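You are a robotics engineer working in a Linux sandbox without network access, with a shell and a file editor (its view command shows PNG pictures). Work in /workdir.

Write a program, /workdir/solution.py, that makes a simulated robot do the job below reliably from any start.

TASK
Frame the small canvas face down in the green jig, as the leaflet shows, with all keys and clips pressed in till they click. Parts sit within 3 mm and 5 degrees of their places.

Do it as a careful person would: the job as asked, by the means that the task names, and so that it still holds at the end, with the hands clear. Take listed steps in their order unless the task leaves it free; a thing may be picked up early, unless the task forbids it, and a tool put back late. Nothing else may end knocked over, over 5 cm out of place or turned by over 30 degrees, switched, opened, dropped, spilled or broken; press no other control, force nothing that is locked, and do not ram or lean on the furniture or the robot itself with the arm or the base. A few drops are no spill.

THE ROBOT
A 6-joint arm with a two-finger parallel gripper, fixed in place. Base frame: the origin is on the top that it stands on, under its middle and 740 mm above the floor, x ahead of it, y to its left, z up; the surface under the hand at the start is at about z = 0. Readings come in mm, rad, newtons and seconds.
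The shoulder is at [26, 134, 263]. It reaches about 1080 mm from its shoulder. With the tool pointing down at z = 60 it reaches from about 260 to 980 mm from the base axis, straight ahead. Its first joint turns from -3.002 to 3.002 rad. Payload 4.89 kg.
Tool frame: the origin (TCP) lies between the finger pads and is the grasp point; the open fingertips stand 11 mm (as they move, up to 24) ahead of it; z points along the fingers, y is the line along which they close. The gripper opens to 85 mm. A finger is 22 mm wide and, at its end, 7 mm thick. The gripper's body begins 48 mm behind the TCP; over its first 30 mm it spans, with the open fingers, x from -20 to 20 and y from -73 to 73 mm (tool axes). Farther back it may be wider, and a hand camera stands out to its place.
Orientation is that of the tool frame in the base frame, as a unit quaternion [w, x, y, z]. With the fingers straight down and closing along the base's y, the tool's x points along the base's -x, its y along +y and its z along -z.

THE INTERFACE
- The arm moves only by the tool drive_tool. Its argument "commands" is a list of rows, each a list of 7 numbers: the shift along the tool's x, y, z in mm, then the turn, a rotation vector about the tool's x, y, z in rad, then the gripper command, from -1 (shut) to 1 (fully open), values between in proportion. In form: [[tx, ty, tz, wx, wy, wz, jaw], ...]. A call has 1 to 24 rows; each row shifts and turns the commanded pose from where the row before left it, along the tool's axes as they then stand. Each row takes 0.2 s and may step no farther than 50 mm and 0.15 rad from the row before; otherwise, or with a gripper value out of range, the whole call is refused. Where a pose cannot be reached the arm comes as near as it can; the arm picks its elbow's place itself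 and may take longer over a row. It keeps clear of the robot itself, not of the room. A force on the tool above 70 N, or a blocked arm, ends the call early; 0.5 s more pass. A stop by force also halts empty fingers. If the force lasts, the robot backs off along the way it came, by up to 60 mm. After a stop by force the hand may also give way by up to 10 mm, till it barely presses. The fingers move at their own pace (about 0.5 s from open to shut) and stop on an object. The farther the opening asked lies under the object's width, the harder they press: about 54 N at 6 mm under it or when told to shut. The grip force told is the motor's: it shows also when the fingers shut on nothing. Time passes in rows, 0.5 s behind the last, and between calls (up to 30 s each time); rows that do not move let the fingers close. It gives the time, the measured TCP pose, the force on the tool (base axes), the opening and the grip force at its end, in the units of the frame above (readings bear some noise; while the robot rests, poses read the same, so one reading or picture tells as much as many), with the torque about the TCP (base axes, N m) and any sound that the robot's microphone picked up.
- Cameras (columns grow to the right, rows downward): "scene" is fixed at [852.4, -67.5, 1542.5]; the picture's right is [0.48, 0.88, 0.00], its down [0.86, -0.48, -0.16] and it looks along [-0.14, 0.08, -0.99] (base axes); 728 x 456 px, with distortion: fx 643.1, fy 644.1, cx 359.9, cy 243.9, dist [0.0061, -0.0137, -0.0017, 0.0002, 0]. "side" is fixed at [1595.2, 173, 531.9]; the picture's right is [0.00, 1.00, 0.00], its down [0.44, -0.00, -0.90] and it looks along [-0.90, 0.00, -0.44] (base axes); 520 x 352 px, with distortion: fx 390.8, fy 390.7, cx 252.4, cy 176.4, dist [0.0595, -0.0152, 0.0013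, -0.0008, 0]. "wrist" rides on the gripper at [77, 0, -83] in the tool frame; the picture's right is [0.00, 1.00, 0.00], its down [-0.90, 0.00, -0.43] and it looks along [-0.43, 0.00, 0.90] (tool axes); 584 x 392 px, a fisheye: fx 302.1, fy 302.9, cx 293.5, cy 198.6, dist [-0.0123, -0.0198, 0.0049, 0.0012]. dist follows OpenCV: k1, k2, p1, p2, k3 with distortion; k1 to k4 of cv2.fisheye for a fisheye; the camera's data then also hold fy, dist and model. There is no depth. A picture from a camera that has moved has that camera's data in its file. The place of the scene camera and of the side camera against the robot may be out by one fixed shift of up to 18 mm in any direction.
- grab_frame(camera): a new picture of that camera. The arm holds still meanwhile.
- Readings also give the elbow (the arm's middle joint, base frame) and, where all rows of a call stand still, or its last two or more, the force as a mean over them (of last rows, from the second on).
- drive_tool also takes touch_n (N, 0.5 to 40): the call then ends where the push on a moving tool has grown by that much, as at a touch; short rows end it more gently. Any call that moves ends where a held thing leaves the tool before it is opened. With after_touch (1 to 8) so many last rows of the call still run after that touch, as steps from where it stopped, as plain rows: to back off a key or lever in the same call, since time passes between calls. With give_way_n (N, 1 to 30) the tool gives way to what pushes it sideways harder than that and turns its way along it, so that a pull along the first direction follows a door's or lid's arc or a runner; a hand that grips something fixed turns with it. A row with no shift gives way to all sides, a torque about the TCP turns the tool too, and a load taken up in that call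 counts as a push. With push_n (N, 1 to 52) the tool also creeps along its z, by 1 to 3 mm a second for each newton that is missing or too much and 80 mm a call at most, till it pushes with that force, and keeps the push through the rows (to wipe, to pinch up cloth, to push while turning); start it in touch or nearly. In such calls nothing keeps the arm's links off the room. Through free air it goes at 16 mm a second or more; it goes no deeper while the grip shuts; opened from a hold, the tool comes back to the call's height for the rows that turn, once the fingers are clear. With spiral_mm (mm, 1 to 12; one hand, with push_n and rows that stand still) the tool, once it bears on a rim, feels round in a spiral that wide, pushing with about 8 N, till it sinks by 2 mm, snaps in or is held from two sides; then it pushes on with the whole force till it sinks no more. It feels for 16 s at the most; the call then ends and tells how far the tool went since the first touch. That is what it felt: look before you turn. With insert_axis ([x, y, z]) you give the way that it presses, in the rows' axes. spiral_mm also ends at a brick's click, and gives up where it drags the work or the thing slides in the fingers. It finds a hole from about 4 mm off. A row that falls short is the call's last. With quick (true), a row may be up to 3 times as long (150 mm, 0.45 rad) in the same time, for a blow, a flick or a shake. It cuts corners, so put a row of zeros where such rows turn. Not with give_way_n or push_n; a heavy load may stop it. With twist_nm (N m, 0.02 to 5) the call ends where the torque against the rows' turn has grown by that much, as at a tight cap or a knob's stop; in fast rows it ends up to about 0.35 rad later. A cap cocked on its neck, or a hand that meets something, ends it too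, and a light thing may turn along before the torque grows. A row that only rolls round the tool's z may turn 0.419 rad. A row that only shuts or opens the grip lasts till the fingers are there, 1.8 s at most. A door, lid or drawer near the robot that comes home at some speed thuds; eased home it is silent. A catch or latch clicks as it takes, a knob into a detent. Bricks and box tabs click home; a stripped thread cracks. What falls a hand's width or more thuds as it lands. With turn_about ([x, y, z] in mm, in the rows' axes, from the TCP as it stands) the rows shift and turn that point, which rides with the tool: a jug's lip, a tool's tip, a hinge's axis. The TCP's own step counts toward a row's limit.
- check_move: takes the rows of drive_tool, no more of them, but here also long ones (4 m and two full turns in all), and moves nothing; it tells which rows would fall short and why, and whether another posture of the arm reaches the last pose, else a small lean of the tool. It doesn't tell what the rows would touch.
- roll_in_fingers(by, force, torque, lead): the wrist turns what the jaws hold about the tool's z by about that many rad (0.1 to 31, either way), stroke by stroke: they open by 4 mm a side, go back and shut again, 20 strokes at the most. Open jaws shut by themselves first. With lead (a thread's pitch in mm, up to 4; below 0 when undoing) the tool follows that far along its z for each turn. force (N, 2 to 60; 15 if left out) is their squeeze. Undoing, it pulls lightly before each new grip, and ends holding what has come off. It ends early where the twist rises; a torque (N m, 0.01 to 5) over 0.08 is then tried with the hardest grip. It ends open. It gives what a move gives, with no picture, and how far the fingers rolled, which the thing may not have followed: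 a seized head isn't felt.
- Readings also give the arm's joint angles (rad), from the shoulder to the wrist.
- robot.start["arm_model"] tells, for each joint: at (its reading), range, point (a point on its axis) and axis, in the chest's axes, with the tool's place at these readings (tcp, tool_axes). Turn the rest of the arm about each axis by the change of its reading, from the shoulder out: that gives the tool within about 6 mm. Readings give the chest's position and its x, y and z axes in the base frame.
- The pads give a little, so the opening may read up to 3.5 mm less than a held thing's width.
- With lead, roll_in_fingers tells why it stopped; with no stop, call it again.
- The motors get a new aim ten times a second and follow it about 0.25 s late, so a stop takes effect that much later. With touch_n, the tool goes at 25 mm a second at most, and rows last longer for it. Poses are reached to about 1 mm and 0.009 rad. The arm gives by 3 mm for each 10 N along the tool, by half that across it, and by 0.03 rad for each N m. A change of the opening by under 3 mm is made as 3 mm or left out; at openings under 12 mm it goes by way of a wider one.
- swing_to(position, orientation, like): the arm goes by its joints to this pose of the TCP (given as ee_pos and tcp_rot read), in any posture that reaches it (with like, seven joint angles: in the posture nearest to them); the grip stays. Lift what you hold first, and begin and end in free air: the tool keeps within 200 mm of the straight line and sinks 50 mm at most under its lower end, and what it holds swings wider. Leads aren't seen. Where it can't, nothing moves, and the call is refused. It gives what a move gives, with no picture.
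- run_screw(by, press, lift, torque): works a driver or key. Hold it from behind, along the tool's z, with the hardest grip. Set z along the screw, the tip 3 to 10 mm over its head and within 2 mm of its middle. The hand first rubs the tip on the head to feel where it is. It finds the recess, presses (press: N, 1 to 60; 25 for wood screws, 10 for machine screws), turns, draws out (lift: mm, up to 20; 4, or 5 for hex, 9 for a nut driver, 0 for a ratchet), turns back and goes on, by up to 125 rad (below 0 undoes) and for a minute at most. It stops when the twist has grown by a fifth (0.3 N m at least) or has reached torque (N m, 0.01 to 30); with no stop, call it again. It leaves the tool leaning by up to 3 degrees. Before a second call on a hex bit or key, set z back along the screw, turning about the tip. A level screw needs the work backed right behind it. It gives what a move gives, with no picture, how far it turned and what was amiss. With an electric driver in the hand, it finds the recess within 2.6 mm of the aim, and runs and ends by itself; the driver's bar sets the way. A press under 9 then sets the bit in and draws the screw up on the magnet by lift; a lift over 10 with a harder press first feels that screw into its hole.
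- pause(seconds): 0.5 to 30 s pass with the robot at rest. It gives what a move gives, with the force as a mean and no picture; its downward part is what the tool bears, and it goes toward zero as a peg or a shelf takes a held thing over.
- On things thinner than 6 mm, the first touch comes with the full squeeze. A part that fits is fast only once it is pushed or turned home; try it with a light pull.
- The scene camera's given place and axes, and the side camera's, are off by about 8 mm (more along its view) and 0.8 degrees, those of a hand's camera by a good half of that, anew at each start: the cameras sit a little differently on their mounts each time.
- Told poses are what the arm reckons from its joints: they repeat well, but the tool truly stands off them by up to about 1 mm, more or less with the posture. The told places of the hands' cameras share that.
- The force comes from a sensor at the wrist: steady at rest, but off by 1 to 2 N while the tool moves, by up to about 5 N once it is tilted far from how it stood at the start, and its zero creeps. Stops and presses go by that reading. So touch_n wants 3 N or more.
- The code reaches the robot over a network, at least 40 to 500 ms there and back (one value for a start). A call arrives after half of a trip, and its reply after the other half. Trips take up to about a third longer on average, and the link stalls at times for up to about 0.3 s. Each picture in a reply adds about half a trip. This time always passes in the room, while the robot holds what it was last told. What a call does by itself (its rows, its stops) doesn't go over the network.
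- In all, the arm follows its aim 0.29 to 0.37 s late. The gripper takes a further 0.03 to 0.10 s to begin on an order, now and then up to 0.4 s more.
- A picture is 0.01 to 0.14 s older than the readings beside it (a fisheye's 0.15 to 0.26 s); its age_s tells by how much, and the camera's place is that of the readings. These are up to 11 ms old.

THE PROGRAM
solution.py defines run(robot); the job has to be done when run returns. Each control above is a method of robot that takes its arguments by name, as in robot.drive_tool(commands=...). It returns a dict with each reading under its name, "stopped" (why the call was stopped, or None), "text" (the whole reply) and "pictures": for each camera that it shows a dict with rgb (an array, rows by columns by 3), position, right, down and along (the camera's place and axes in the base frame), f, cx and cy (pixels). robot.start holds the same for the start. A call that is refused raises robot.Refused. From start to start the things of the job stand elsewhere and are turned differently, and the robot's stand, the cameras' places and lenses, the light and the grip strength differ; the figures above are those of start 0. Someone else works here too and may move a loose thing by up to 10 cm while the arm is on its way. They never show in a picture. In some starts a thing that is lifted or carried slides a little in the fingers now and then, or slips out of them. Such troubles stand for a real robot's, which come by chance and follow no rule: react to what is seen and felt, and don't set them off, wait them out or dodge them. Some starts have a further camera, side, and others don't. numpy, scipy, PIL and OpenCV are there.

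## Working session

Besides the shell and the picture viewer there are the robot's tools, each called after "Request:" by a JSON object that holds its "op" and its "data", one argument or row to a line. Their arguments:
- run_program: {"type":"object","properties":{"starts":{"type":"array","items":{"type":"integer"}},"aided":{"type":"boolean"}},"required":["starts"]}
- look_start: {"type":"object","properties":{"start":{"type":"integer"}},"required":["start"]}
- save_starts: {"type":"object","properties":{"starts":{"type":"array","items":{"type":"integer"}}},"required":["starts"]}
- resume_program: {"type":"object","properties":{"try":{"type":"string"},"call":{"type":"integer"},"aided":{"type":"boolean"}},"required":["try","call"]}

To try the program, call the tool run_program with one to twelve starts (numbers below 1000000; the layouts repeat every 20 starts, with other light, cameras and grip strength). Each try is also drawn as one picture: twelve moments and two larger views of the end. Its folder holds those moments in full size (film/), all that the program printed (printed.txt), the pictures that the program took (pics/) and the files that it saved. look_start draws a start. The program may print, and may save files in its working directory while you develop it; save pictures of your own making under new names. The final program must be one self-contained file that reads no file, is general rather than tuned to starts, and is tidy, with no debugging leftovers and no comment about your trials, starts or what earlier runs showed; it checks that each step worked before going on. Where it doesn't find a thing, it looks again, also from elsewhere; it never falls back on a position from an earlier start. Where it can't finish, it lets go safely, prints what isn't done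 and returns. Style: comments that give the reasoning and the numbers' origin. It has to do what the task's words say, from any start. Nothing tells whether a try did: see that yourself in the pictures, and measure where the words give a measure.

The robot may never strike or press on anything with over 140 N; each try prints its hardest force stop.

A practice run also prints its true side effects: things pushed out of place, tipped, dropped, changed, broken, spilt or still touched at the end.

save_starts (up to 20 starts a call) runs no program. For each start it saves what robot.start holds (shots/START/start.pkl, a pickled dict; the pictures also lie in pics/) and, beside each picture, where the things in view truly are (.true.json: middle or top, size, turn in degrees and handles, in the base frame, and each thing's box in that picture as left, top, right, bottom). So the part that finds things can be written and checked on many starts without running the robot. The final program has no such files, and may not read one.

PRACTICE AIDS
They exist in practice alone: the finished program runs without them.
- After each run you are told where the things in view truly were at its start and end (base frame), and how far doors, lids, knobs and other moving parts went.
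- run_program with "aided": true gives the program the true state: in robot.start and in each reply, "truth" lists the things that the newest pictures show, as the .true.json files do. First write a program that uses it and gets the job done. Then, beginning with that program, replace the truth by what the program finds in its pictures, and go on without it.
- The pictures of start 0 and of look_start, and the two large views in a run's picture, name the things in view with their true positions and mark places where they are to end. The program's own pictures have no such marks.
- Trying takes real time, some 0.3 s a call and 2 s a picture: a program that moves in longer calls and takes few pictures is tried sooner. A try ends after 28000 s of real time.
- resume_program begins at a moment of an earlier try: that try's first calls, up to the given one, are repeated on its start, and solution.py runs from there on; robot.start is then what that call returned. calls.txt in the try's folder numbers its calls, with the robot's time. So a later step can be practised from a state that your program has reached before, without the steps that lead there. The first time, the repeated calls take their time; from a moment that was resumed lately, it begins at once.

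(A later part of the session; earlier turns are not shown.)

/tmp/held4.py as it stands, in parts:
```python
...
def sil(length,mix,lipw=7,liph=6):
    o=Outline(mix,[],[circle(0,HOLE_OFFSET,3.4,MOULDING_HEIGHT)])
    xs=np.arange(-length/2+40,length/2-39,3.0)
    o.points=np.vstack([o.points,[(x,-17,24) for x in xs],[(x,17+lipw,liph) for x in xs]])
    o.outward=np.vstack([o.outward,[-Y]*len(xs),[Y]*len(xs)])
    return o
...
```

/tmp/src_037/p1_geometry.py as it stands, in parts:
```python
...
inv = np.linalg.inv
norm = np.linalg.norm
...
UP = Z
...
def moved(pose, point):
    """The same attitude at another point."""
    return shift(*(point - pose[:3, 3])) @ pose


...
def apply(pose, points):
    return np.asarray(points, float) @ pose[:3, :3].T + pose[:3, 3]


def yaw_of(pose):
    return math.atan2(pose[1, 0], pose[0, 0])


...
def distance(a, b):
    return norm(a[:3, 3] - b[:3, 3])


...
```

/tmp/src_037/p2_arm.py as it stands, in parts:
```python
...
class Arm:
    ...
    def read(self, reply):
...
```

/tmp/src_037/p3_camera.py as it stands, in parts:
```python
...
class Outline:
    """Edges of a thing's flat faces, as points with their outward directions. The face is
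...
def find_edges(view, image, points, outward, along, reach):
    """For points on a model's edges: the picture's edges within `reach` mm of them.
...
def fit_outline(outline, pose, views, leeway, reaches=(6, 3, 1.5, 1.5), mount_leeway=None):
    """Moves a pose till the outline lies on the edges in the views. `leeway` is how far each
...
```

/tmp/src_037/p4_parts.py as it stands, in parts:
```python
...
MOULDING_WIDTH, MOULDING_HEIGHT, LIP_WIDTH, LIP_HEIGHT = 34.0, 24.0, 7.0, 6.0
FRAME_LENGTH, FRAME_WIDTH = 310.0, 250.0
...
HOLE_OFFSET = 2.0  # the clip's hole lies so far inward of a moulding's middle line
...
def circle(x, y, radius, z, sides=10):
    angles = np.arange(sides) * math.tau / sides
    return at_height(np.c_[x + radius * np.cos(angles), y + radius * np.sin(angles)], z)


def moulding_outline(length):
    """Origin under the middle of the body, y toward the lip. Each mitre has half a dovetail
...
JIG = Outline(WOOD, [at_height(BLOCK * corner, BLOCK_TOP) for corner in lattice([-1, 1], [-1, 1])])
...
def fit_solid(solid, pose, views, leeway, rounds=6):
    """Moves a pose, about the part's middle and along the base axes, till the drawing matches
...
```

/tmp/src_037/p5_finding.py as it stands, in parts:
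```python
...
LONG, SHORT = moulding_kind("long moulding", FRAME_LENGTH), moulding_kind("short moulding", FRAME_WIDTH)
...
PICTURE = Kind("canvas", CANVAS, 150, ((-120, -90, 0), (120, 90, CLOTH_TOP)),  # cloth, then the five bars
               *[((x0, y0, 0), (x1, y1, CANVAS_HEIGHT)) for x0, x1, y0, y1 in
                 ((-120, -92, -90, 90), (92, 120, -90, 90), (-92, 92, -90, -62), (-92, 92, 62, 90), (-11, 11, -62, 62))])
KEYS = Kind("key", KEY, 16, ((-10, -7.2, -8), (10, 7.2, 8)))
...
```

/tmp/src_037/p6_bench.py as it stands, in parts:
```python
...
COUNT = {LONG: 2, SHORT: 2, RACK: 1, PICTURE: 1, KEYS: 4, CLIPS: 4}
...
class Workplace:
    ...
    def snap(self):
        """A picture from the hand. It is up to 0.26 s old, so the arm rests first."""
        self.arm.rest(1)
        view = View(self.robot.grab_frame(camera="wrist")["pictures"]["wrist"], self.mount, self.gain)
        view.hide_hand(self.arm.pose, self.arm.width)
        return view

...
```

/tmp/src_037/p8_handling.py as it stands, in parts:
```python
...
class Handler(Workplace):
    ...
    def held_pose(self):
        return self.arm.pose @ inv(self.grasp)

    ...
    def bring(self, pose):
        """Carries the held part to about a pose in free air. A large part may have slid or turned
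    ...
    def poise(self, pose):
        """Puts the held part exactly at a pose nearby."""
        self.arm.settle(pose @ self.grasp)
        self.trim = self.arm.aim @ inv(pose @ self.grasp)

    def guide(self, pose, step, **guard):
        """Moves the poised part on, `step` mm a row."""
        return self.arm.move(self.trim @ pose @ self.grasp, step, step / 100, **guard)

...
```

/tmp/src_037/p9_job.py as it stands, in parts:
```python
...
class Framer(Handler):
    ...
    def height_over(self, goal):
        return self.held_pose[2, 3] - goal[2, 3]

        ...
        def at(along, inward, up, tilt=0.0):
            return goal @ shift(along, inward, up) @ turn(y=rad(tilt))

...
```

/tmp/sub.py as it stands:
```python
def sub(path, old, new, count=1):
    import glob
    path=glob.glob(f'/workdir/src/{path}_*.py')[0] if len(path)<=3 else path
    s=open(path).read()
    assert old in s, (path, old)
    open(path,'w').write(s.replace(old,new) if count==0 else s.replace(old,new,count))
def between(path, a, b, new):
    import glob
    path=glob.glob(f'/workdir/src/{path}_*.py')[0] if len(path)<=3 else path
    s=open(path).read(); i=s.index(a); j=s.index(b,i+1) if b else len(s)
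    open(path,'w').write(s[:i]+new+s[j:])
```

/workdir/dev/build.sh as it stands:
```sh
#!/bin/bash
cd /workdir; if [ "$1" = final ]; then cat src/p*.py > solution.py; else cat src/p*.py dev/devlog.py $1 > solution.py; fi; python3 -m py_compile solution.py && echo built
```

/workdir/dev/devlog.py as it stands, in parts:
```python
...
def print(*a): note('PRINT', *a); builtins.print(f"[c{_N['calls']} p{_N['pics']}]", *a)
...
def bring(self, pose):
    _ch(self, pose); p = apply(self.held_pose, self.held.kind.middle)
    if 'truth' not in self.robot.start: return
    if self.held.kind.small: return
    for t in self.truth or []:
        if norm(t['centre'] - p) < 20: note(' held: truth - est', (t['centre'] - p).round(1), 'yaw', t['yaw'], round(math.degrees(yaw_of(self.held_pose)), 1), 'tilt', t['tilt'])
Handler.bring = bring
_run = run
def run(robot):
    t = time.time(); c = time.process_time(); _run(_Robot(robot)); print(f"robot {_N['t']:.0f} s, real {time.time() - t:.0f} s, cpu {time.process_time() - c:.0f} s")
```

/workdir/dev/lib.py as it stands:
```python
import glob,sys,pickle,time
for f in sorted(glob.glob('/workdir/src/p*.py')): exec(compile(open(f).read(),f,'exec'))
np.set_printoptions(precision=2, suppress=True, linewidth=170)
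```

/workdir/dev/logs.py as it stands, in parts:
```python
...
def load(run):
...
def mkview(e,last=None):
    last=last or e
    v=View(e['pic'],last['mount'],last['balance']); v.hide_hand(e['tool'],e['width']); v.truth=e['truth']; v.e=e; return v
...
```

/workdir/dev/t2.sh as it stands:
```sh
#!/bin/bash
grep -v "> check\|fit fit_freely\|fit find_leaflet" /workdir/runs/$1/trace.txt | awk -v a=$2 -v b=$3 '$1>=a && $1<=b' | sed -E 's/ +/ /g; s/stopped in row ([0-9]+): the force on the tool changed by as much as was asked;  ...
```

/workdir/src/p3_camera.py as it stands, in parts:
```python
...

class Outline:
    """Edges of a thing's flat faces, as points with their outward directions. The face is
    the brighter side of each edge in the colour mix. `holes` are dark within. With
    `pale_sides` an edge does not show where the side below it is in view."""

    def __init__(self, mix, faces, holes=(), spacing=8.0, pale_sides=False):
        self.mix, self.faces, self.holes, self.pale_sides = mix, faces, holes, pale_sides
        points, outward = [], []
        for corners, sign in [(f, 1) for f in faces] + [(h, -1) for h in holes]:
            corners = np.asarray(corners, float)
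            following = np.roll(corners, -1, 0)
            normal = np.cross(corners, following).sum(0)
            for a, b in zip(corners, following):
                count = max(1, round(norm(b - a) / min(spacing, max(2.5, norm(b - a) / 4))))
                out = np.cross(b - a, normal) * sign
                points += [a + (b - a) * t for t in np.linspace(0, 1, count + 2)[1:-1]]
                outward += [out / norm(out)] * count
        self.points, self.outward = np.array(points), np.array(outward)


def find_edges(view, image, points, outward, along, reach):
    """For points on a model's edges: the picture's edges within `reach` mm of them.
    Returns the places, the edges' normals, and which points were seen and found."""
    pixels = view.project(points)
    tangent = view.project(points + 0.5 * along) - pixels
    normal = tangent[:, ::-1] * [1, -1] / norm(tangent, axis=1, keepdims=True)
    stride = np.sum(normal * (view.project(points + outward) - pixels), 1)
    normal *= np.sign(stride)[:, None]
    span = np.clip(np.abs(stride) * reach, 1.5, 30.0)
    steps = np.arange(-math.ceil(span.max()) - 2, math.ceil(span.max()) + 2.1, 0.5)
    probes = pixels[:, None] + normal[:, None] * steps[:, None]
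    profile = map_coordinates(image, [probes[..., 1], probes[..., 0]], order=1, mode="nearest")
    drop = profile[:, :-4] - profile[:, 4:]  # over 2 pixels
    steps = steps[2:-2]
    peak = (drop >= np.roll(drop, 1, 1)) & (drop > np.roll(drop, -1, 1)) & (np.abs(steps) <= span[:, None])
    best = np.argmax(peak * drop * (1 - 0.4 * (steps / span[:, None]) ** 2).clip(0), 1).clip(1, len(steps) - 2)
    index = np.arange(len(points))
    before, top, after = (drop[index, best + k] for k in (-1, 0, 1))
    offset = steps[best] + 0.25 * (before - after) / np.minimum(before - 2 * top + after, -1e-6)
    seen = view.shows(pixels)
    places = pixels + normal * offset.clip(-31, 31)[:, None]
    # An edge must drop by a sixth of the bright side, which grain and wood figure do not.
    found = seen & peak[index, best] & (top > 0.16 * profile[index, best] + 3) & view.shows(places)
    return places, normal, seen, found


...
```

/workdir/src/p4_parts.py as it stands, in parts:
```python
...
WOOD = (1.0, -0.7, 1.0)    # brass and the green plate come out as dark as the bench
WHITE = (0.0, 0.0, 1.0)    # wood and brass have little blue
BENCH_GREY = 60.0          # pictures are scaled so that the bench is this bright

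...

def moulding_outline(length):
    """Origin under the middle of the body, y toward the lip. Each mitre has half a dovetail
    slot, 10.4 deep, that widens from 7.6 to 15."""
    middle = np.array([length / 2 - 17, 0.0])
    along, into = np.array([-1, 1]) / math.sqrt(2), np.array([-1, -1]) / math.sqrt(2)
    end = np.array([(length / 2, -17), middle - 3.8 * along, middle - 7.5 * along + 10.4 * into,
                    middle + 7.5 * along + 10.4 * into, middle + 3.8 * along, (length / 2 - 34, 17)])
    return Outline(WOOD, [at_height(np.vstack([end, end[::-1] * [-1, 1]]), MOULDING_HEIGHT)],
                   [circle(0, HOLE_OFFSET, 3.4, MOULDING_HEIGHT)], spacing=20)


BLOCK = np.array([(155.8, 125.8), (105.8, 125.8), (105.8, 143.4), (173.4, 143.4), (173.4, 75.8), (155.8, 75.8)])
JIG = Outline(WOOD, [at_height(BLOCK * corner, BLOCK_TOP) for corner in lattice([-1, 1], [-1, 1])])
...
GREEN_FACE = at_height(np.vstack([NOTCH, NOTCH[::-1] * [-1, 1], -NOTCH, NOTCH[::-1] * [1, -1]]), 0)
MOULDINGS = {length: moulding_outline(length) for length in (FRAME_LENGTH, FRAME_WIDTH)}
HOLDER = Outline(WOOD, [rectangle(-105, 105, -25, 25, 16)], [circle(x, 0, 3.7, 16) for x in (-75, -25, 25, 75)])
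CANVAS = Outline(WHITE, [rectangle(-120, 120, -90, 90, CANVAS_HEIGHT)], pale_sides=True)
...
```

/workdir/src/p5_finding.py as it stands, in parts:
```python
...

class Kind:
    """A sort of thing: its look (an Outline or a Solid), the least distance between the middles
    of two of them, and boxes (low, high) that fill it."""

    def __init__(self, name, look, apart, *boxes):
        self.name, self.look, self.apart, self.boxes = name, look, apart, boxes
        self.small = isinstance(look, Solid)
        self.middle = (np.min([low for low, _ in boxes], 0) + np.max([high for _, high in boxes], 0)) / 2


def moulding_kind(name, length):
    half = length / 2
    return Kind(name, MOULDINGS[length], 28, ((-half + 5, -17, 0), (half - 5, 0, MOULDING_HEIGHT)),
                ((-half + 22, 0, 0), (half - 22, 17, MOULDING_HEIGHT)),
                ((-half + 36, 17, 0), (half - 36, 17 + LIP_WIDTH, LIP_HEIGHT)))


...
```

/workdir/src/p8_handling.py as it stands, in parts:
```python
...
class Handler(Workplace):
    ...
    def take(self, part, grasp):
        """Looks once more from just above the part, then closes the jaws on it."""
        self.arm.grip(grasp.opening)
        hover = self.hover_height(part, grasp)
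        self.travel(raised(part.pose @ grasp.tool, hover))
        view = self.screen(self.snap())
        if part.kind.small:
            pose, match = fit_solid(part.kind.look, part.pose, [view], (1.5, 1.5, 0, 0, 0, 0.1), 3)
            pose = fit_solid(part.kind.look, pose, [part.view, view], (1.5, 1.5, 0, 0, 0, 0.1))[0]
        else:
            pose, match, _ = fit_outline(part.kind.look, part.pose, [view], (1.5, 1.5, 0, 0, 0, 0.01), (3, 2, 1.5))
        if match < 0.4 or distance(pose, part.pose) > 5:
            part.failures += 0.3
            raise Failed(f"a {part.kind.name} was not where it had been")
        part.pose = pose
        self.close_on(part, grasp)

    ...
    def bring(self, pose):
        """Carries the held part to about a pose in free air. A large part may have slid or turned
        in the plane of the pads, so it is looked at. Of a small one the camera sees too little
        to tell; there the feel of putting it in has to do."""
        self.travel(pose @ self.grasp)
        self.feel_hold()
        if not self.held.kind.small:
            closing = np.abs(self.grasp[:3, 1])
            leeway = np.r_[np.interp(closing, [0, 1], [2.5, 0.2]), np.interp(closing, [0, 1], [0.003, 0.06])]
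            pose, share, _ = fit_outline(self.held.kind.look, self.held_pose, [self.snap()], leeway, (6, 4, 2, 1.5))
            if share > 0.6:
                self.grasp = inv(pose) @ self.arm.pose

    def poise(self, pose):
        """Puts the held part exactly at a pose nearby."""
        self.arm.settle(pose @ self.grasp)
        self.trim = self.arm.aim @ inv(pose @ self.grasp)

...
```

```bash
cd /workdir; export OMP_NUM_THREADS=1 OPENBLAS_NUM_THREADS=1; cat > /tmp/held6.py <<'EOF'
import sys; sys.argv.append('x')
exec(open('/tmp/held4.py').read())
mix=(1,0,-.6);O={LONG:sil(310,mix),SHORT:sil(250,mix)}
R=[]
for s in S:
    if s['prev']['held']: continue
    e=s['e']; kind=KIND[e['held'][0]]; p0=e['tool']@inv(e['held'][1]); d=s['truth']['centre']-apply(p0,kind.middle); v=mkview(e)
    p,share,_=fit_outline(O[kind],p0,[v],(3,1,5,.003,.06,.005),(8,5,3,2,1.5)); dz=p[2,3]-p0[2,3]
    if abs(dz)<2.5: p,share,_=fit_outline(O[kind],moved(p,p0[:3,3]),[v],(3,1,0,.003,.06,.005),(4,2,1.5))
    d2=s['truth']['centre']-apply(p,kind.middle); lat=(inv(p0)@p)[1,3]
    R.append((d@e['tool'][:3,0],d[2],d2@e['tool'][:3,0],d2[2],s['truth']['tilt']-math.degrees(math.acos(min(1,p[2,2]))),share,dz,d@e['tool'][:3,1],d2@e['tool'][:3,1]))
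    if abs(R[-1][2])>1.3 or abs(d2[2])>1.3 or abs(R[-1][4])>1.2: print(s['run'],s['i'],np.array(R[-1]).round(1))
R=np.array(R); print(len(R),R.mean(0),R.std(0),R[:,5].min())
EOF
python3 /tmp/held6.py
```

```text
033_start22 27 [-0.5  0.2 -0.1  0.2 -1.4  0.9  1.2 -0.4 -0.9]
033_start22 31 [-1.   0.7  0.5  0.7 -1.4  0.8  1.3  0.4  0.3]
033_start24 25 [ 1.5  1.2  1.2  1.1 -1.6  0.9  1.5  0.3 -0.7]
033_start24 37 [ 0.3  1.1 -0.3  1.1 -1.6  0.8  1.5 -0.1 -0.4]
033_start27 31 [ 0.7 -4.9 -1.3 -0.9 -0.   0.9 -3.9  0.1  0.1]
033_start29 19 [ 0.9  0.8  1.1  0.8 -2.   1.   1.9  0.1 -0.1]
033_start30 23 [ 0.7 -0.1 -0.1 -0.1 -1.8  1.   1.5 -0.2  0.1]
033_start30 27 [ 1.  -0.1 -0.2 -0.1 -1.3  0.9  1.3 -0.3 -0.5]
033_start30 31 [ 1.8  0.5  0.2  0.5 -1.3  0.9  1.4 -0.6 -0.7]
037_start34 30 [-0.1  0.1  0.9  0.1 -1.7  0.8  1.8 -0.2 -0.3]
037_start35 29 [ 0.9  0.7  1.4  0.7 -0.3  1.   1.  -0.2 -0.8]
037_start35 38 [ 0.2 -0.5  0.2 -0.5 -1.5  0.8  1.5  0.3  0.5]
037_start35 56 [-0.1 -0.2  0.2 -0.2 -1.4  0.9  1.5 -0.3 -0.5]
037_start36 19 [-0.4  0.4 -0.7  0.4 -1.3  1.   0.9 -0.1 -0.3]
037_start36 23 [ 2.  -0.1  1.5 -0.2 -1.3  0.9  1.4 -0.2 -0.1]
037_start36 36 [ 1.1  0.2  1.4  0.2 -1.   0.9  0.9 -0.9 -0.7]
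037_start37 22 [-1.6 -4.1 -2.3 -4.1  0.6  1.  -1.2  0.7  1.1]
037_start37 30 [-1.5  0.3 -0.3  0.3 -2.   0.9  2.1  0.1 -0.1]
037_start37 34 [-0.3 -0.2 -0.6 -0.2 -1.8  0.9  2.1 -0.8 -1.2]
037_start39 41 [ 0.6  0.4  0.4  0.4 -1.9  0.8  1.3 -0.3 -0.3]
037_start40 31 [-2.4  0.2 -1.4  0.2 -0.8  0.9 -0.9 -0.6  0.3]
037_start40 44 [-0.3  0.7 -0.7  0.7 -1.4  0.9 -0.9  0.1  0.2]
037_start40 69 [-0.6  0.5 -1.5  0.5 -0.1  0.9  0.   0.6  0.7]
037_start40 74 [-1.4  0.2 -1.8  0.2 -0.5  0.9 -0.6  0.8  1. ]
037_start40 97 [-0.8  0.5 -1.5  0.5 -1.   0.9 -0.8  0.7  1. ]
037_start41 23 [ 0.1  0.6 -0.3  0.6 -1.8  1.   1.6 -0.4 -0.6]
037_start41 37 [-0.   0.4  0.3  0.4 -1.5  0.9  1.7 -0.4  0.3]
037_start43 36 [-0.1 -0.2  0.3 -0.2 -1.2  0.9  1.1  0.2  0.2]
037_start43 45 [ 0.4  0.5  0.4  0.5 -2.3  0.8  2.1  0.3 -0.4]
037_start48 23 [-0.5  0.2 -0.3  0.1  1.4  1.   1.1 -0.2 -0.9]
037_start52 31 [ -0.1 -10.9  -0.7  -1.6  -0.1   0.9  -9.3  -0.    0.1]
117 [-0.09 -0.23 -0.16  0.07 -0.49  0.92  0.3   0.08  0.04] [0.78 1.55 0.73 0.59 0.79 0.05 1.63 0.5  0.65] 0.7941176470588235
```

```bash
cd /workdir; export OMP_NUM_THREADS=1 OPENBLAS_NUM_THREADS=1; cat > /tmp/take1.py <<'EOF'
import sys; sys.argv.append('x')
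exec(open('/tmp/held4.py').read())
import glob
mix=(1,0,-.6);O={LONG:sil(310,mix),SHORT:sil(250,mix)}
R=[]
for r in sorted(glob.glob('/workdir/runs/03[37]_*')):
    run=os.path.basename(r); L=load(run); n=0
    for i,e in enumerate(L):
        if not e['by'].startswith('take'): continue
        th=min(e['things'],key=lambda t:norm(t[1][:2,3]-e['tool'][:2,3]))
        if 'moulding' not in th[0]: continue
        n+=1
        if n>6: break
        kind=KIND[th[0]]; p0=th[1]; v=mkview(e)
        t=[t for t in e['truth'] if 'moulding' in t['name'] and norm(t['centre']-apply(p0,kind.middle))<15]
        if not t: continue
        row=[]
        for o,lee in ((None,0),(kind.look,(1.5,1.5,0,0,0,.01)),(O[kind],(1.5,1.5,0,0,0,.01)),(O[kind],(1.5,1.5,1.5,0,0,.01))):
            p,share=(p0,1) if o is None else fit_outline(o,p0,[v],lee,(3,2,1.5))[:2]
            d=t[0]['centre']-apply(p,kind.middle)
            row+=[d@e['tool'][:3,0],d@p[:3,1],(t[0]['yaw']-math.degrees(yaw_of(p))+180)%360-180,share]
        R.append(row)
R=np.array(R).reshape(len(R),-1,4); print(len(R)); print(R.mean(0)); print(R.std(0)); print(np.abs(R).max(0)); print(R[...,3].min(0))
EOF
python3 /tmp/take1.py
```

```text
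107
[[-0.08  0.07  0.01  1.  ]
 [-0.09  0.07  0.03  0.73]
 [-0.04 -0.04  0.02  0.98]
 [-0.76 -0.03  0.04  0.99]]
[[0.67 0.7  0.28 0.  ]
 [0.68 0.58 0.29 0.08]
 [0.69 0.56 0.3  0.08]
 [0.66 0.56 0.28 0.07]]
[[1.73 2.17 0.59 1.  ]
 [1.98 1.32 0.56 1.  ]
 [2.06 1.31 0.61 1.  ]
 [2.34 1.32 0.56 1.  ]]
[1.   0.22 0.27 0.27]
```

```bash
cd /workdir; cat > /tmp/e19.py <<'EOF'
exec(open('/tmp/sub.py').read())
between('p3','class Outline:','def find_edges(','''class Outline:
    """Edges of a thing's flat faces, as points with their outward directions. The face is
    the brighter side of each edge in the colour mix. `holes` are dark within, and single
    `lines` have the face on their left. With `pale_sides` an edge does not show where the
    side below it is in view."""

    def __init__(self, mix, faces, holes=(), lines=(), spacing=8.0, pale_sides=False):
        self.mix, self.faces, self.holes, self.pale_sides = mix, faces, holes, pale_sides
        edges = [(a, b, UP) for a, b in np.array(lines, float)]
        for corners, sign in [(f, 1) for f in faces] + [(h, -1) for h in holes]:
            following = np.roll(corners, -1, 0)
            edges += [(a, b, sign * np.cross(corners, following).sum(0)) for a, b in zip(corners, following)]
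        points, outward = [], []
        for a, b, normal in edges:
            count = max(1, round(norm(b - a) / min(spacing, max(2.5, norm(b - a) / 4))))
            out = np.cross(b - a, normal)
            points += [a + (b - a) * t for t in np.linspace(0, 1, count + 2)[1:-1]]
            outward += [out / norm(out)] * count
        self.points, self.outward = np.array(points), np.array(outward)


''')
sub('p4','''WHITE = (0.0, 0.0, 1.0)    # wood and brass have little blue
''','''WARM = (1.0, 0.0, -0.6)    # wood and gilding alike
WHITE = (0.0, 0.0, 1.0)    # wood and brass have little blue
''')
sub('p4','''BLOCK = np.array(''','''def moulding_silhouette(length):
    """For the view from between the fingers, which misses the ends. There the gilded lip may be
    as pale as the wood, so its far edge is used, against the ground."""
    x, lip = length / 2 - 40, 17 + LIP_WIDTH
    sides = [[(-x, -17, MOULDING_HEIGHT), (x, -17, MOULDING_HEIGHT)], [(x, lip, LIP_HEIGHT), (-x, lip, LIP_HEIGHT)]]
    return Outline(WARM, [], [circle(0, HOLE_OFFSET, 3.4, MOULDING_HEIGHT)], sides, spacing=3)


BLOCK = np.array(''')
sub('p4','''MOULDINGS = {length: moulding_outline(length) for length in (FRAME_LENGTH, FRAME_WIDTH)}
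''','')
between('p5','class Kind:','        self.small =','''class Kind:
    """A sort of thing: its look (an Outline or a Solid), the least distance between the middles
    of two of them, boxes (low, high) that fill it, and its look from close by if that differs."""

    def __init__(self, name, look, apart, *boxes, close_look=None):
        self.name, self.look, self.apart, self.boxes = name, look, apart, boxes
        self.close_look = close_look or look
''')
sub('p5','MOULDINGS[length]','moulding_outline(length)')
sub('p5','''(half - 36, 17 + LIP_WIDTH, LIP_HEIGHT)))''','''(half - 36, 17 + LIP_WIDTH, LIP_HEIGHT)),
                close_look=moulding_silhouette(length))''')
sub('p8','''fit_outline(part.kind.look, part.pose, [view], (1.5, 1.5, 0, 0, 0, 0.01), (3, 2, 1.5))''','''fit_outline(part.kind.close_look, part.pose, [view], (1.5, 1.5, 0, 0, 0, 0.01), (3, 2, 1.5))''')
between('p8','''        if not self.held.kind.small:
            closing''','''    def poise(''','''        if self.held.kind.small:
            return
        closing = np.abs(self.grasp[:3, 1])
        leeway = np.r_[np.interp(closing, [0, 1], [4, 1]), np.interp(closing, [0, 1], [0.004, 0.06])]
        pose, share, _ = fit_outline(self.held.kind.close_look, self.held_pose, [self.snap()], leeway, (8, 5, 3, 2, 1.5))
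        # A moulding's place is told by its width in the picture, which is only good to 2 mm.
        if self.held.kind is not PICTURE and distance(pose, self.held_pose) < 2.5:
            pose = moved(pose, self.held_pose[:3, 3])
        if share > 0.6:
            self.grasp = inv(pose) @ self.arm.pose

''')
EOF
python3 /tmp/e19.py; dev/build.sh; for a in "35 125 155" "36 165 200" "39 85 195" "41 205 240" "47 85 116" "48 262 295" "52 195 228"; do set -- $a; echo "== $1"; dev/t2.sh 037_start$1 $2 $3 | grep -v "check_frame\|fill\|close_on\|take\|recover" | sed -E 's/ M \[.*\] w/ w/'; done
```

```text
built
== 35
128 p24 = [-224.7 53.8 0. ]/84.2 F [ 0.21 -0.2 1.2 ] w 34.0
128 p24 lay_moulding [ -0. 108. 12.]/180.0
132 p25 fit bring 0.55 [ 0.9 -0.1 -0.6 0. -2.4 0. ]
132 p25 held: truth - est [-0.5 -0.8 0.5] yaw -135.0 -134.9 tilt 3
140 p25 = False [ 0.7 105.5 15.7]/179.3 F [7.5 7.4 2.3] w 34.0
141 p25 lay_moulding [ -0. 108. 12.]/180.0
145 p26 fit bring 0.64 [ 1.8 -0. -0.1 0. -2.4 0.3]
145 p26 held: truth - est [1.7 0.7 0.1] yaw -135.0 -134.5 tilt 6
151 p26 > TOUCH r5 [524.1 185.9 69. ] [ 0.1 0.2 -0.6]
151 p26 = False [ 5.1 105.5 35. ]/180.0 F [ 0.1 0.2 -0.6] w 34.0
152 p26 PRINT trying again: a long moulding did not go into its place
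153 p26 set_down [-240. 0. 0.]/90.0
== 36
170 p27 = [-515.1 -25.1 0. ]/-86.1 F [-0.12 0.04 1.19] w 33.9
170 p27 lay_moulding [138. 0. 12.]/90.0
175 p28 fit bring 0.93 [-0.8 0.1 0.6 -0. -0.1 0.1]
175 p28 held: truth - est [-0.3 -0.8 -0.7] yaw -180.0 180.0 tilt 0
183 p28 > TOUCH r7 [344.2 538. 49.3] [ 0.1 -0.2 -0.9]
183 p28 = False [137.6 0.4 17.2]/90.1 F [ 0.1 -0.2 -0.9] w 33.9
184 p28 lay_moulding [138. 0. 12.]/90.0
188 p29 fit bring 0.89 [-0.8 -0.1 0.3 0. 2.1 -0.1]
188 p29 held: truth - est [-0.5 -0.8 -1.2] yaw -180.0 180.0 tilt 2
196 p29 > TOUCH r7 [345.1 538.2 49.2] [ 0.5 -0.2 0.1]
196 p29 = False [137.8 0.1 16.9]/89.9 F [ 0.5 -0.2 0.1] w 33.9
197 p29 PRINT trying again: a short moulding did not go into its place
198 p29 set_down [-240. -60. 0.]/-90.1
== 39
96 p19 = [-217. -45.8 0. ]/93.4 F [ 0.14 0.15 -0.05] w 34.0
96 p19 lay_moulding [ 0. 108. 12.]/180.0
100 p20 fit bring 0.68 [ 1.9 -0.1 0. 0. -3.6 0.2]
100 p20 held: truth - est [ 1.7 0.4 -0.3] yaw -135.0 -134.9 tilt 4
106 p20 > TOUCH r6 [489. 222.1 62.5] [ 0.4 0.3 -2.6]
106 p20 = False [ 5.1 105.4 29.6]/-180.0 F [ 0.4 0.3 -2.6] w 34.0
107 p20 lay_moulding [ 0. 108. 12.]/180.0
111 p21 fit bring 0.74 [ 0.4 -0.1 0.5 0. -0.8 0.1]
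111 p21 held: truth - est [ 2.2 0.6 -0.3] yaw -135.0 -134.8 tilt 6
117 p21 > TOUCH r6 [488.9 221.2 63.9] [ 1.3 0.8 -2.4]
117 p21 = False [ 4.5 105.1 31.5]/-180.0 F [ 1.3 0.8 -2.4] w 34.0
118 p21 PRINT trying again: a long moulding did not go into its place
119 p21 set_down [-60. 200. 0.]/-180.0
123 p22 fit bring 0.74 [ 0.4 0. -0.1 0. -0.2 0.1]
123 p22 held: truth - est [ 2.4 0.8 -1. ] yaw -135.0 -134.8 tilt 4
129 p22 > TOUCH r6 [377.1 244.4 37.8] [ 0.6 -0.2 -2.1]
149 p24 = [-329.9 -10. 0. ]/-92.1 F [0.18 0.41 1.03] w 34.0
149 p24 lay_moulding [ 0. 108. 12.]/180.0
153 p25 fit bring 0.89 [-0. -0.3 1.2 0.1 0.2 0. ]
153 p25 held: truth - est [ 0.4 -0.6 -0.7] yaw -135.0 -135.1 tilt 4
163 p25 = True [ 0.1 108.6 13.3]/-180.0 F [ 1.9 -2.1 -1.3] w 34.0
180 p28 PRINT trying again: a long moulding was not where it had been
185 p29 search_near 
189 p30 PRINT trying again: a long moulding was not where it had been
== 41
215 p32 = [-488.4 -29.6 0. ]/-79.8 F [0.36 0.36 0.15] w 34.0
215 p32 lay_moulding [-138. 0. 12.]/-90.0
219 p33 fit bring 0.50 [-2.4 -0.3 3.7 0.1 1.2 -0.1]
219 p33 held: truth - est [ 0.2 -0.8 -0.2] yaw -45.0 -44.8 tilt 0
227 p33 > TOUCH r7 [500.3 11.5 49.6] [-0.5 0.6 2.1]
227 p33 = False [-137.7 -0.3 16.8]/-90.1 F [-0.5 0.6 2.1] w 34.0
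228 p33 lay_moulding [-138. 0. 12.]/-90.0
232 p34 fit bring 0.79 [ 0.2 -0.5 1.4 0.1 -1.2 -0. ]
232 p34 held: truth - est [ 1. -0.3 -1. ] yaw -45.0 -45.1 tilt 2
236 p34 > TOUCH r7 [500.8 11.7 49.6] [-0.5 -0.2 0.4]
236 p34 = False [-137.7 -0.2 18.2]/-90.2 F [-0.5 -0.2 0.4] w 34.0
237 p34 PRINT trying again: a short moulding did not go into its place
238 p34 set_down [-240. 0. 0.]/-90.1
== 47
92 p19 = [-229.1 -11. 0. ]/97.4 F [0.01 0.09 1.1 ] w 33.9
92 p19 lay_moulding [ 0. 108. 12.]/180.0
96 p20 fit bring 0.70 [ 1.9 0.4 0.5 -0.1 -3.2 0.4]
96 p20 held: truth - est [-0.6 0.7 -1. ] yaw -91.0 -90.0 tilt 4
102 p20 > TOUCH r6 [238.9 403.5 61. ] [ 0. -0.5 0.1]
102 p20 = False [ 4.9 105.5 28.1]/180.0 F [ 0. -0.5 0.1] w 33.9
103 p20 lay_moulding [ 0. 108. 12.]/180.0
107 p21 fit bring 0.75 [ 0.3 0. 0.8 0. -0.8 0.1]
107 p21 held: truth - est [-0.5 1.4 -0.4] yaw -91.0 -90.0 tilt 6
113 p21 > TOUCH r6 [238.5 403.2 63.2] [-0.3 0.1 -1.4]
113 p21 = False [ 5.3 106.4 30.7]/-179.9 F [-0.3 0.1 -1.4] w 33.9
114 p21 PRINT trying again: a long moulding did not go into its place
115 p21 set_down [380. 320. 0.]/150.1
== 48
274 p36 = [-447.2 29.6 0. ]/89.7 F [-0.17 -0.3 1.17] w 34.0
274 p36 lay_moulding [-138. 0. 12.]/-90.0
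279 p37 fit bring 0.75 [ 0.1 0.5 1. -0.1 -0.1 -0.1]
279 p37 held: truth - est [ 0.8 -0. -0.4] yaw -45.0 -45.4 tilt 0
283 p37 > TOUCH r7 [495.7 15.2 52.1] [0.5 1.5 1. ]
283 p37 = False [-137. -0.3 16.9]/-90.1 F [0.5 1.5 1. ] w 34.0
284 p37 lay_moulding [-138. 0. 12.]/-90.0
288 p38 fit bring 0.81 [-0. 0.3 0.4 -0.1 -1.3 -0.2]
288 p38 held: truth - est [-0.2 -1. -0.5] yaw -45.0 -45.3 tilt 2
292 p38 > TOUCH r7 [495.9 14.6 52.4] [-0.4 1.1 -0.3]
292 p38 = False [-136.8 0.2 17.4]/-90.2 F [-0.4 1.1 -0.3] w 34.0
293 p38 PRINT trying again: a short moulding did not go into its place
294 p38 set_down [-240. 0. 0.]/-90.3
== 52
201 p31 = [-471.8 -72.9 0. ]/-90.5 F [-0.32 -0.12 1.16] w 34.0
201 p31 lay_moulding [-138. 0. 12.]/-90.0
205 p32 fit bring 0.40 [ 0.3 0.4 0.1 -0.1 -1.2 -0.3]
205 p32 held: truth - est [ 0.1 -0. -10.9] yaw 0.0 -0.1 tilt 0
211 p32 > TOUCH r5 [344.9 260.5 65.4] [ 0.1 2.4 -0.6]
211 p32 = False [-139.7 -0.3 32.8]/-90.0 F [ 0.1 2.4 -0.6] w 34.0
212 p32 lay_moulding [-138. 0. 12.]/-90.0
216 p33 fit bring 0.00 [-0. 0. 0. -0. 0. -0.]
216 p33 held: truth - est [ 0.6 -0.3 -10.4] yaw 0.0 -0.1 tilt 0
222 p33 > TOUCH r5 [345. 259.5 66. ] [-0.8 -0.5 -1.1]
222 p33 = False [-140.8 -0.5 33.4]/-90.1 F [-0.8 -0.5 -1.1] w 34.0
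223 p33 PRINT trying again: a short moulding did not go into its place
224 p33 set_down [-240. -60. 0.]/-90.1
226 p33 > stopped in row 9: the held thing left the tool; the commanded pose is now t [404.4 160.4 48. ] [ 1. -0.2 0.4]
226 p33 PRINT trying again: stopped in row 9: the held thing left the tool; the commanded pose is now the measured one
227 p33 search_near 
```

```bash
cd /workdir; cat > /tmp/e20.py <<'EOF'
exec(open('/tmp/sub.py').read())
between('p9','''            # Down to just over the blocks''','''            if self.height_over(goal) > 3:''','''            # Down to just over the blocks outside its place, in against the mitres and down
            # between the blocks; then out against these, or its lip would land on the others'.
            self.bring(at(0, -3, 31))
            self.poise(at(0, -3, 28))
            if self.guide(at(0, -3, 13), 3, touch_n=4) and self.height_over(goal) > 16:
                return False
            self.guide(at(0, 0.8, 13), 1)
            self.guide(at(0, 0.8, 7), 2, touch_n=12)
            self.guide(at(0, -1, 7), 1)
            self.guide(at(0, -1, 0), 2, touch_n=12)
''')
EOF
python3 /tmp/e20.py; dev/t2.sh 037_start39 163 200 | sed -E 's/ M \[.*\] w/ w/'; grep -n -B6 -A4 "70 N\|force on the tool was\|above" runs/037_start39/trace.txt | cut -c1-190 | tr -s ' ' | head -30; dev/t2.sh 037_start40 1425 1500 | sed -E 's/ M \[.*\] w/ w/'
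```

```text
163 p25 = True [ 0.1 108.6 13.3]/-180.0 F [ 1.9 -2.1 -1.3] w 34.0
170 p26 fit check_frame 0.90 [ 0.7 -0.5 0. 0. 0. -0.2]
170 p26 fill <seat long moulding [ 0. -108.]>
174 p27 take <long moulding [-58. 197. 12.] m0.85 f0.5> <g o46 w1.22>
180 p28 fit take 0.00 [-0. 0. 0. 0. 0. 0.]
180 p28 PRINT trying again: a long moulding was not where it had been
180 p28 recover a long
180 p28 fill <seat long moulding [ 0. -108.]>
185 p29 search_near 
189 p30 PRINT trying again: a long moulding was not where it had been
189 p30 recover a long
189 p30 fill <seat long moulding [ 0. -108.]>
193 p31 take <long moulding [-146. 218. 12.] m0.85 f0> <g o46 w1.22>
198 p32 fit take 0.68 [-0.3 -0.2 0. 0. 0. 0.1]
198 p32 close_on <long moulding [-146. 218. 12.] m0.85 f0> <g o46 w1.22>
134- 450 732 p54 close_on <key [203. 40. 8.] m1.00 f0> <g o32 w0.68>
135- 458 744 p54 = [202.9 39.9 8. ]/-49.2 F [ 0.28 1.11 -0.38] M [-0.19 0.04 0. ] w 19.9
136- 462 751 p55 fit set_key 1.00 [0.4 0.2 0. 0. 0. 0. ]
137- 462 751 p55 sink [-138.4 108.7 37. ]/44.9 14.0 0.5 
138- 468 761 p55 = True [-138. 109.1 37.9]/44.9 F [ 0.3 1. -0.1] M [-0.18 0. 0.01] w 19.9
139- 470 764 p55 press 
140: 480 778 p55 > snap stopped in row 3: the force on the tool passed its limit at 70 N (the readi [387.2 123. 59.6] [-0.2 1.5 -0.7]
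141- 481 780 p55 = True -0.399 F [ 0. 1.8 -1.4] M [-0.27 0.01 0. ] w 0.0
142- 481 780 p55 fill <seat canvas [0. 0.]>
143- 486 786 p56 fit check_frame 0.83 [-0.1 0.2 0. 0. 0. -0.1]
144- 490 794 p57 take <canvas [441. -86. 9.] m1.00 f0> <g o36 w0.73>
1425 p141 fit take 0.53 [ 1.5 -0. 0. 0. 0. -0.4]
1425 p141 close_on <canvas [444. -40. 9.] m1.00 f0> <g o36 w0.73>
1434 p141 = [443.5 -39.9 0. ]/13.3 F [-0.08 0.13 1.2 ] w 22.1
1438 p142 fit bring 1.00 [ 0.1 0. -1.5 -0.2 -0.3 0.1]
1438 p142 held: truth - est [0.1 0.8 1.1] yaw -135.0 45.1 tilt 0
1438 p142 sink [ 1. 0.4 18. ]/-0.1 22.0 
1444 p142 > TOUCH r8 [575.3 133.5 68.2] [ 1.2 0.1 -0.5]
1445 p142 > TOUCH r7 [576.2 133.6 68. ] [-0.6 0.1 1.2]
1446 p142 > stopped in row 3: it sank and bears again, or is held from two sides; the c [575.5 134.5 59.2] [ 0.1 0. -0.5]
1446 p142 = False [ 2.5 1.2 26.2]/-0.9 F [-0.03 -0.02 3.92] w 22.1
1451 p143 fit bring 1.00 [ 0.6 -0.1 0.1 0.5 -1.4 -0. ]
1451 p143 held: truth - est [-0.3 1.2 1.1] yaw -135.0 44.6 tilt 2
1451 p143 sink [ 1. 0.4 18. ]/-0.1 22.0 
1457 p143 > TOUCH r8 [576. 133.5 68.4] [-0.4 -0.2 0.1]
1458 p143 > TOUCH r7 [575.9 133.7 68.2] [-0.2 0.2 0.5]
1459 p143 > stopped in row 3: it sank and bears again, or is held from two sides; the c [573.8 133.1 50. ] [0.7 0.8 1.5]
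1459 p143 = True [-0.3 1.9 16.4]/0.2 F [0.15 0.26 2.92] w 22.1
1466 p144 fit check_canvas 0.96 [-1.4 1.4 -3.1 -0.4 -0.4 0.4]
1466 p144 PRINT trying again: the canvas does not lie in the frame
1466 p144 recover the ca
1466 p144 fill <seat canvas [0. 0.]>
1470 p145 fit check_frame 0.44 [-0.1 0.8 0. 0. 0. 0. ]
1474 p146 search_near 
1478 p147 PRINT trying again: a canvas was not where it had been
1478 p147 recover a canv
1478 p147 fill <seat canvas [0. 0.]>
1482 p148 fit check_frame 0.46 [-0.3 0.8 0. 0. 0. -0.1]
1486 p149 take <canvas [-0. 2. 24.] m0.90 f0> <g o36 w1.19>
1491 p150 fit take 0.75 [ 0.9 -0.3 0. 0. 0. -0. ]
1491 p150 close_on <canvas [-1. 2. 24.] m0.90 f0> <g o36 w1.19>
```

```bash
cd /workdir; export OMP_NUM_THREADS=1 OPENBLAS_NUM_THREADS=1; cat > /tmp/cal1.py <<'EOF'
exec(open('/workdir/dev/logs.py').read())
import glob
KIND={k.name:k for k in COUNT}
S=pickle.load(open('/tmp/heldset.pkl','rb'))
TR=[(597.2,109.9),(561.9,74.5),(561.9,145.3),(345,400),(345,500)]
OUT={}
for r in sorted(glob.glob('/workdir/runs/03[37]_*'))[int(sys.argv[1])::2]:
    run=os.path.basename(r); L=load(run); last=L[-1]
    cal=[e for e in L if 'calibrate' in e['by']]; cal=[e for e in L if 'look_round' in e['by']][-3:]+cal
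    row=[]
    for zs in (.7,0):
        views=[mkview(e,last) for e in cal]
        jig,share,ch=fit_outline(JIG,last['jig'],views,(8,8,zs,0,0,.03),(5,3,2,1.5,1.5),(5,5,5,.01,.01,.01))
        mount=last['mount']@ch; z=jig[2,3]
        D=[]
        for s in S:
            if s['run']!=run or s['prev']['held']: continue
            e=dict(s['e'],mount=mount); kind=KIND[e['held'][0]]; p0=e['tool']@inv(e['held'][1])
            p,sh,_=fit_outline(kind.close_look,p0,[mkview(e)],(4,1,4,.004,.06,.004),(8,5,3,2,1.5))
            d=s['truth']['centre']-apply(p,kind.middle)
            D.append((d@e['tool'][:3,0],(inv(e['tool'])@p)[1,3],d[2]))
        # loose things seen in take pictures
        E=[]
        for e in L:
            if not e['by'].startswith('take') or len(E)>14: continue
            th=min(e['things'],key=lambda t:norm(t[1][:2,3]-e['tool'][:2,3]))
            kind=KIND[th[0]]
            if kind not in (KEYS,LONG,SHORT): continue
            v=mkview(dict(e,mount=mount))
            p=fit_solid(kind.look,th[1],[v],(1.5,1.5,0,0,0,.1))[0] if kind.small else fit_outline(kind.close_look,th[1],[v],(1.5,1.5,0,0,0,.01),(3,2,1.5))[0]
            t=[t for t in e['truth'] if norm(t['centre']-apply(p,kind.middle))<6]
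            if t: E.append((t[0]['centre']-apply(p,kind.middle))@e['tool'][:3,:2])
        tj=min(TR,key=lambda t:norm(t-jig[:2,3]))
        row+=[z,*(jig[:2,3]-tj),*(np.median(D,0) if D else [0,0,0]),*np.median(E,0)]
    OUT[run]=row; print(run[4:],np.array(row[:8]).round(1),np.array(row[8:]).round(1),flush=True)
pickle.dump(OUT,open(f'/tmp/cal{sys.argv[1]}.pkl','wb'))
EOF
(python3 /tmp/cal1.py 0 > /tmp/su0.txt & python3 /tmp/cal1.py 1 > /tmp/su1.txt; wait); cat /tmp/su0.txt /tmp/su1.txt | tr -s ' '; python3 -c "
import pickle,numpy as np
np.set_printoptions(precision=2,suppress=True,linewidth=200)
R=np.array([r for k in '01' for r in pickle.load(open(f'/tmp/cal{k}.pkl','rb')).values()]).reshape(-1,2,8); print(R.mean(0)); print(R.std(0))"
```

```text
start21 [ 0.3 0.8 -0.7 -1.1 -0.1 -1.2 0.4 0.4] [ 0. 0.8 -0.7 -0.9 -0.1 -0.9 0.4 0.4]
start23 [-0.7 -0.8 -1.3 -0.5 -0.3 0.1 -0.9 0.6] [ 0. -0.8 -1.2 -0.8 -0.2 -0.6 -0.7 0.5]
start25 [-0.2 -0.2 0.7 -0.5 0.2 -0.3 -0.5 -0.2] [ 0. -0.2 0.7 -0.6 0.2 -0.5 -0.5 -0.2]
start27 [-0.1 -0.7 -0.2 -0.7 0.4 -0.5 -0.6 -0.2] [ 0. -0.7 -0.2 -0.8 0.3 -0.6 -0.6 -0.2]
start29 [ 0.1 0.3 -0. -0.7 -0. -1. 0.2 0.1] [ 0. 0.3 0. -0.6 -0. -0.9 0.2 0.1]
start32 [-0.2 0.8 0.7 0.1 0.3 -0.4 0.2 -0.8] [ 0. 0.7 0.7 0.1 0.3 -0.6 0.3 -0.8]
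start34 [ 0.5 0.2 0.3 -0.4 -0.2 -1.6 0.1 -0.3] [ 0. 0.3 0.4 -0.2 -0.2 -1.1 0. -0.3]
start36 [ 0.3 0.6 0.4 0.7 0.1 -0.8 1.2 -0.3] [ 0. 0.6 0.5 1. 0.1 -0.5 1.2 -0.3]
start38 [-0. 0.3 -1.5 -0.7 -0. -0.4 -0.6 0.2] [ 0. 0.3 -1.5 -0.7 -0. -0.4 -0.6 0.2]
start40 [-1.4 1.7 -1.2 -0.6 -0.2 1. -1.3 1. ] [ 0. 1.5 -0.7 -0.9 -0.2 -0.2 -0.9 1. ]
start43 [ 0.3 0.3 0.1 0. 0.4 -0.9 0.1 -0.2] [ 0. 0.3 -0. 0. 0.3 -0.6 -0.1 -0.1]
start48 [ 0.5 -0.9 -1. -1.1 0.7 -1. 0.1 -0.4] [ 0. -0.8 -1.2 -1. 0.7 -0.5 -0.1 -0.4]
start22 [ 0.3 -0.1 0.2 -0.5 0.4 -0.9 -0.3 -0.4] [ 0. -0. 0.1 -0.4 0.4 -0.6 -0.3 -0.4]
start24 [ 0.4 0.9 -0.9 -0.1 0.5 -0.2 0.5 0.1] [ 0. 1. -1.1 -0. 0.5 0.3 0.3 0.1]
start26 [ 0.2 1. -0.3 -0.2 0.2 -0.2 -0.3 -0.3] [ 0. 1. -0.3 -0.2 0.2 -0. -0.3 -0.3]
start28 [-0.2 -0.7 0.1 0. 0. 0. 1.2 0.3] [ 0. -0.7 0.2 0. 0. 0. 1.2 0.3]
start30 [ 0.5 -0. -0.9 -0.5 0.1 -1.3 -0.2 -0.2] [ 0. 0. -0.9 -0.2 0.2 -0.7 -0.3 -0.3]
start33 [-0.3 0.5 -1.1 -0.3 0.2 -0.3 -0.3 0.4] [ 0. 0.5 -1.2 -0.4 0.2 -0.6 -0.3 0.3]
start35 [ 0.6 -0.9 -0.9 -0.7 0.3 -1.5 -0.2 -0. ] [ 0. -0.8 -1.2 -0.6 0.3 -0.9 -0.4 0. ]
start37 [ 0.9 -0.1 1. -1.5 0.2 -2. -0. -0.2] [ 0. -0. 0.8 -1.5 0.1 -1.1 -0.5 -0. ]
start39 [ 0. -0.8 0. -0.2 0.1 -0.9 -1. -0.1] [ 0. -0.8 0. -0.2 0.1 -0.9 -1. -0.1]
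start41 [ 0.3 -0.1 -0.4 -0.8 -0.6 -1.2 -0.1 0.5] [ 0. -0.1 -0.4 -0.7 -0.6 -0.9 -0.1 0.5]
start47 [-0.1 -0.1 0.6 0.1 -0.2 -0. 0.1 -0.1] [ 0. -0.1 0.5 0.1 -0.2 -0.1 0.2 -0.1]
start52 [ 0.4 -0.4 0.3 -0.9 0.5 -1.2 -0. -0.3] [ 0. -0.4 0.3 -0.8 0.4 -0.8 -0.2 -0.3]
[[ 0.11  0.07 -0.25 -0.47  0.11 -0.7  -0.09 -0.01]
 [ 0.    0.08 -0.25 -0.43  0.11 -0.58 -0.13 -0.02]]
[[0.47 0.67 0.71 0.47 0.3  0.63 0.58 0.38]
 [0.   0.65 0.7  0.5  0.28 0.35 0.55 0.37]]
```

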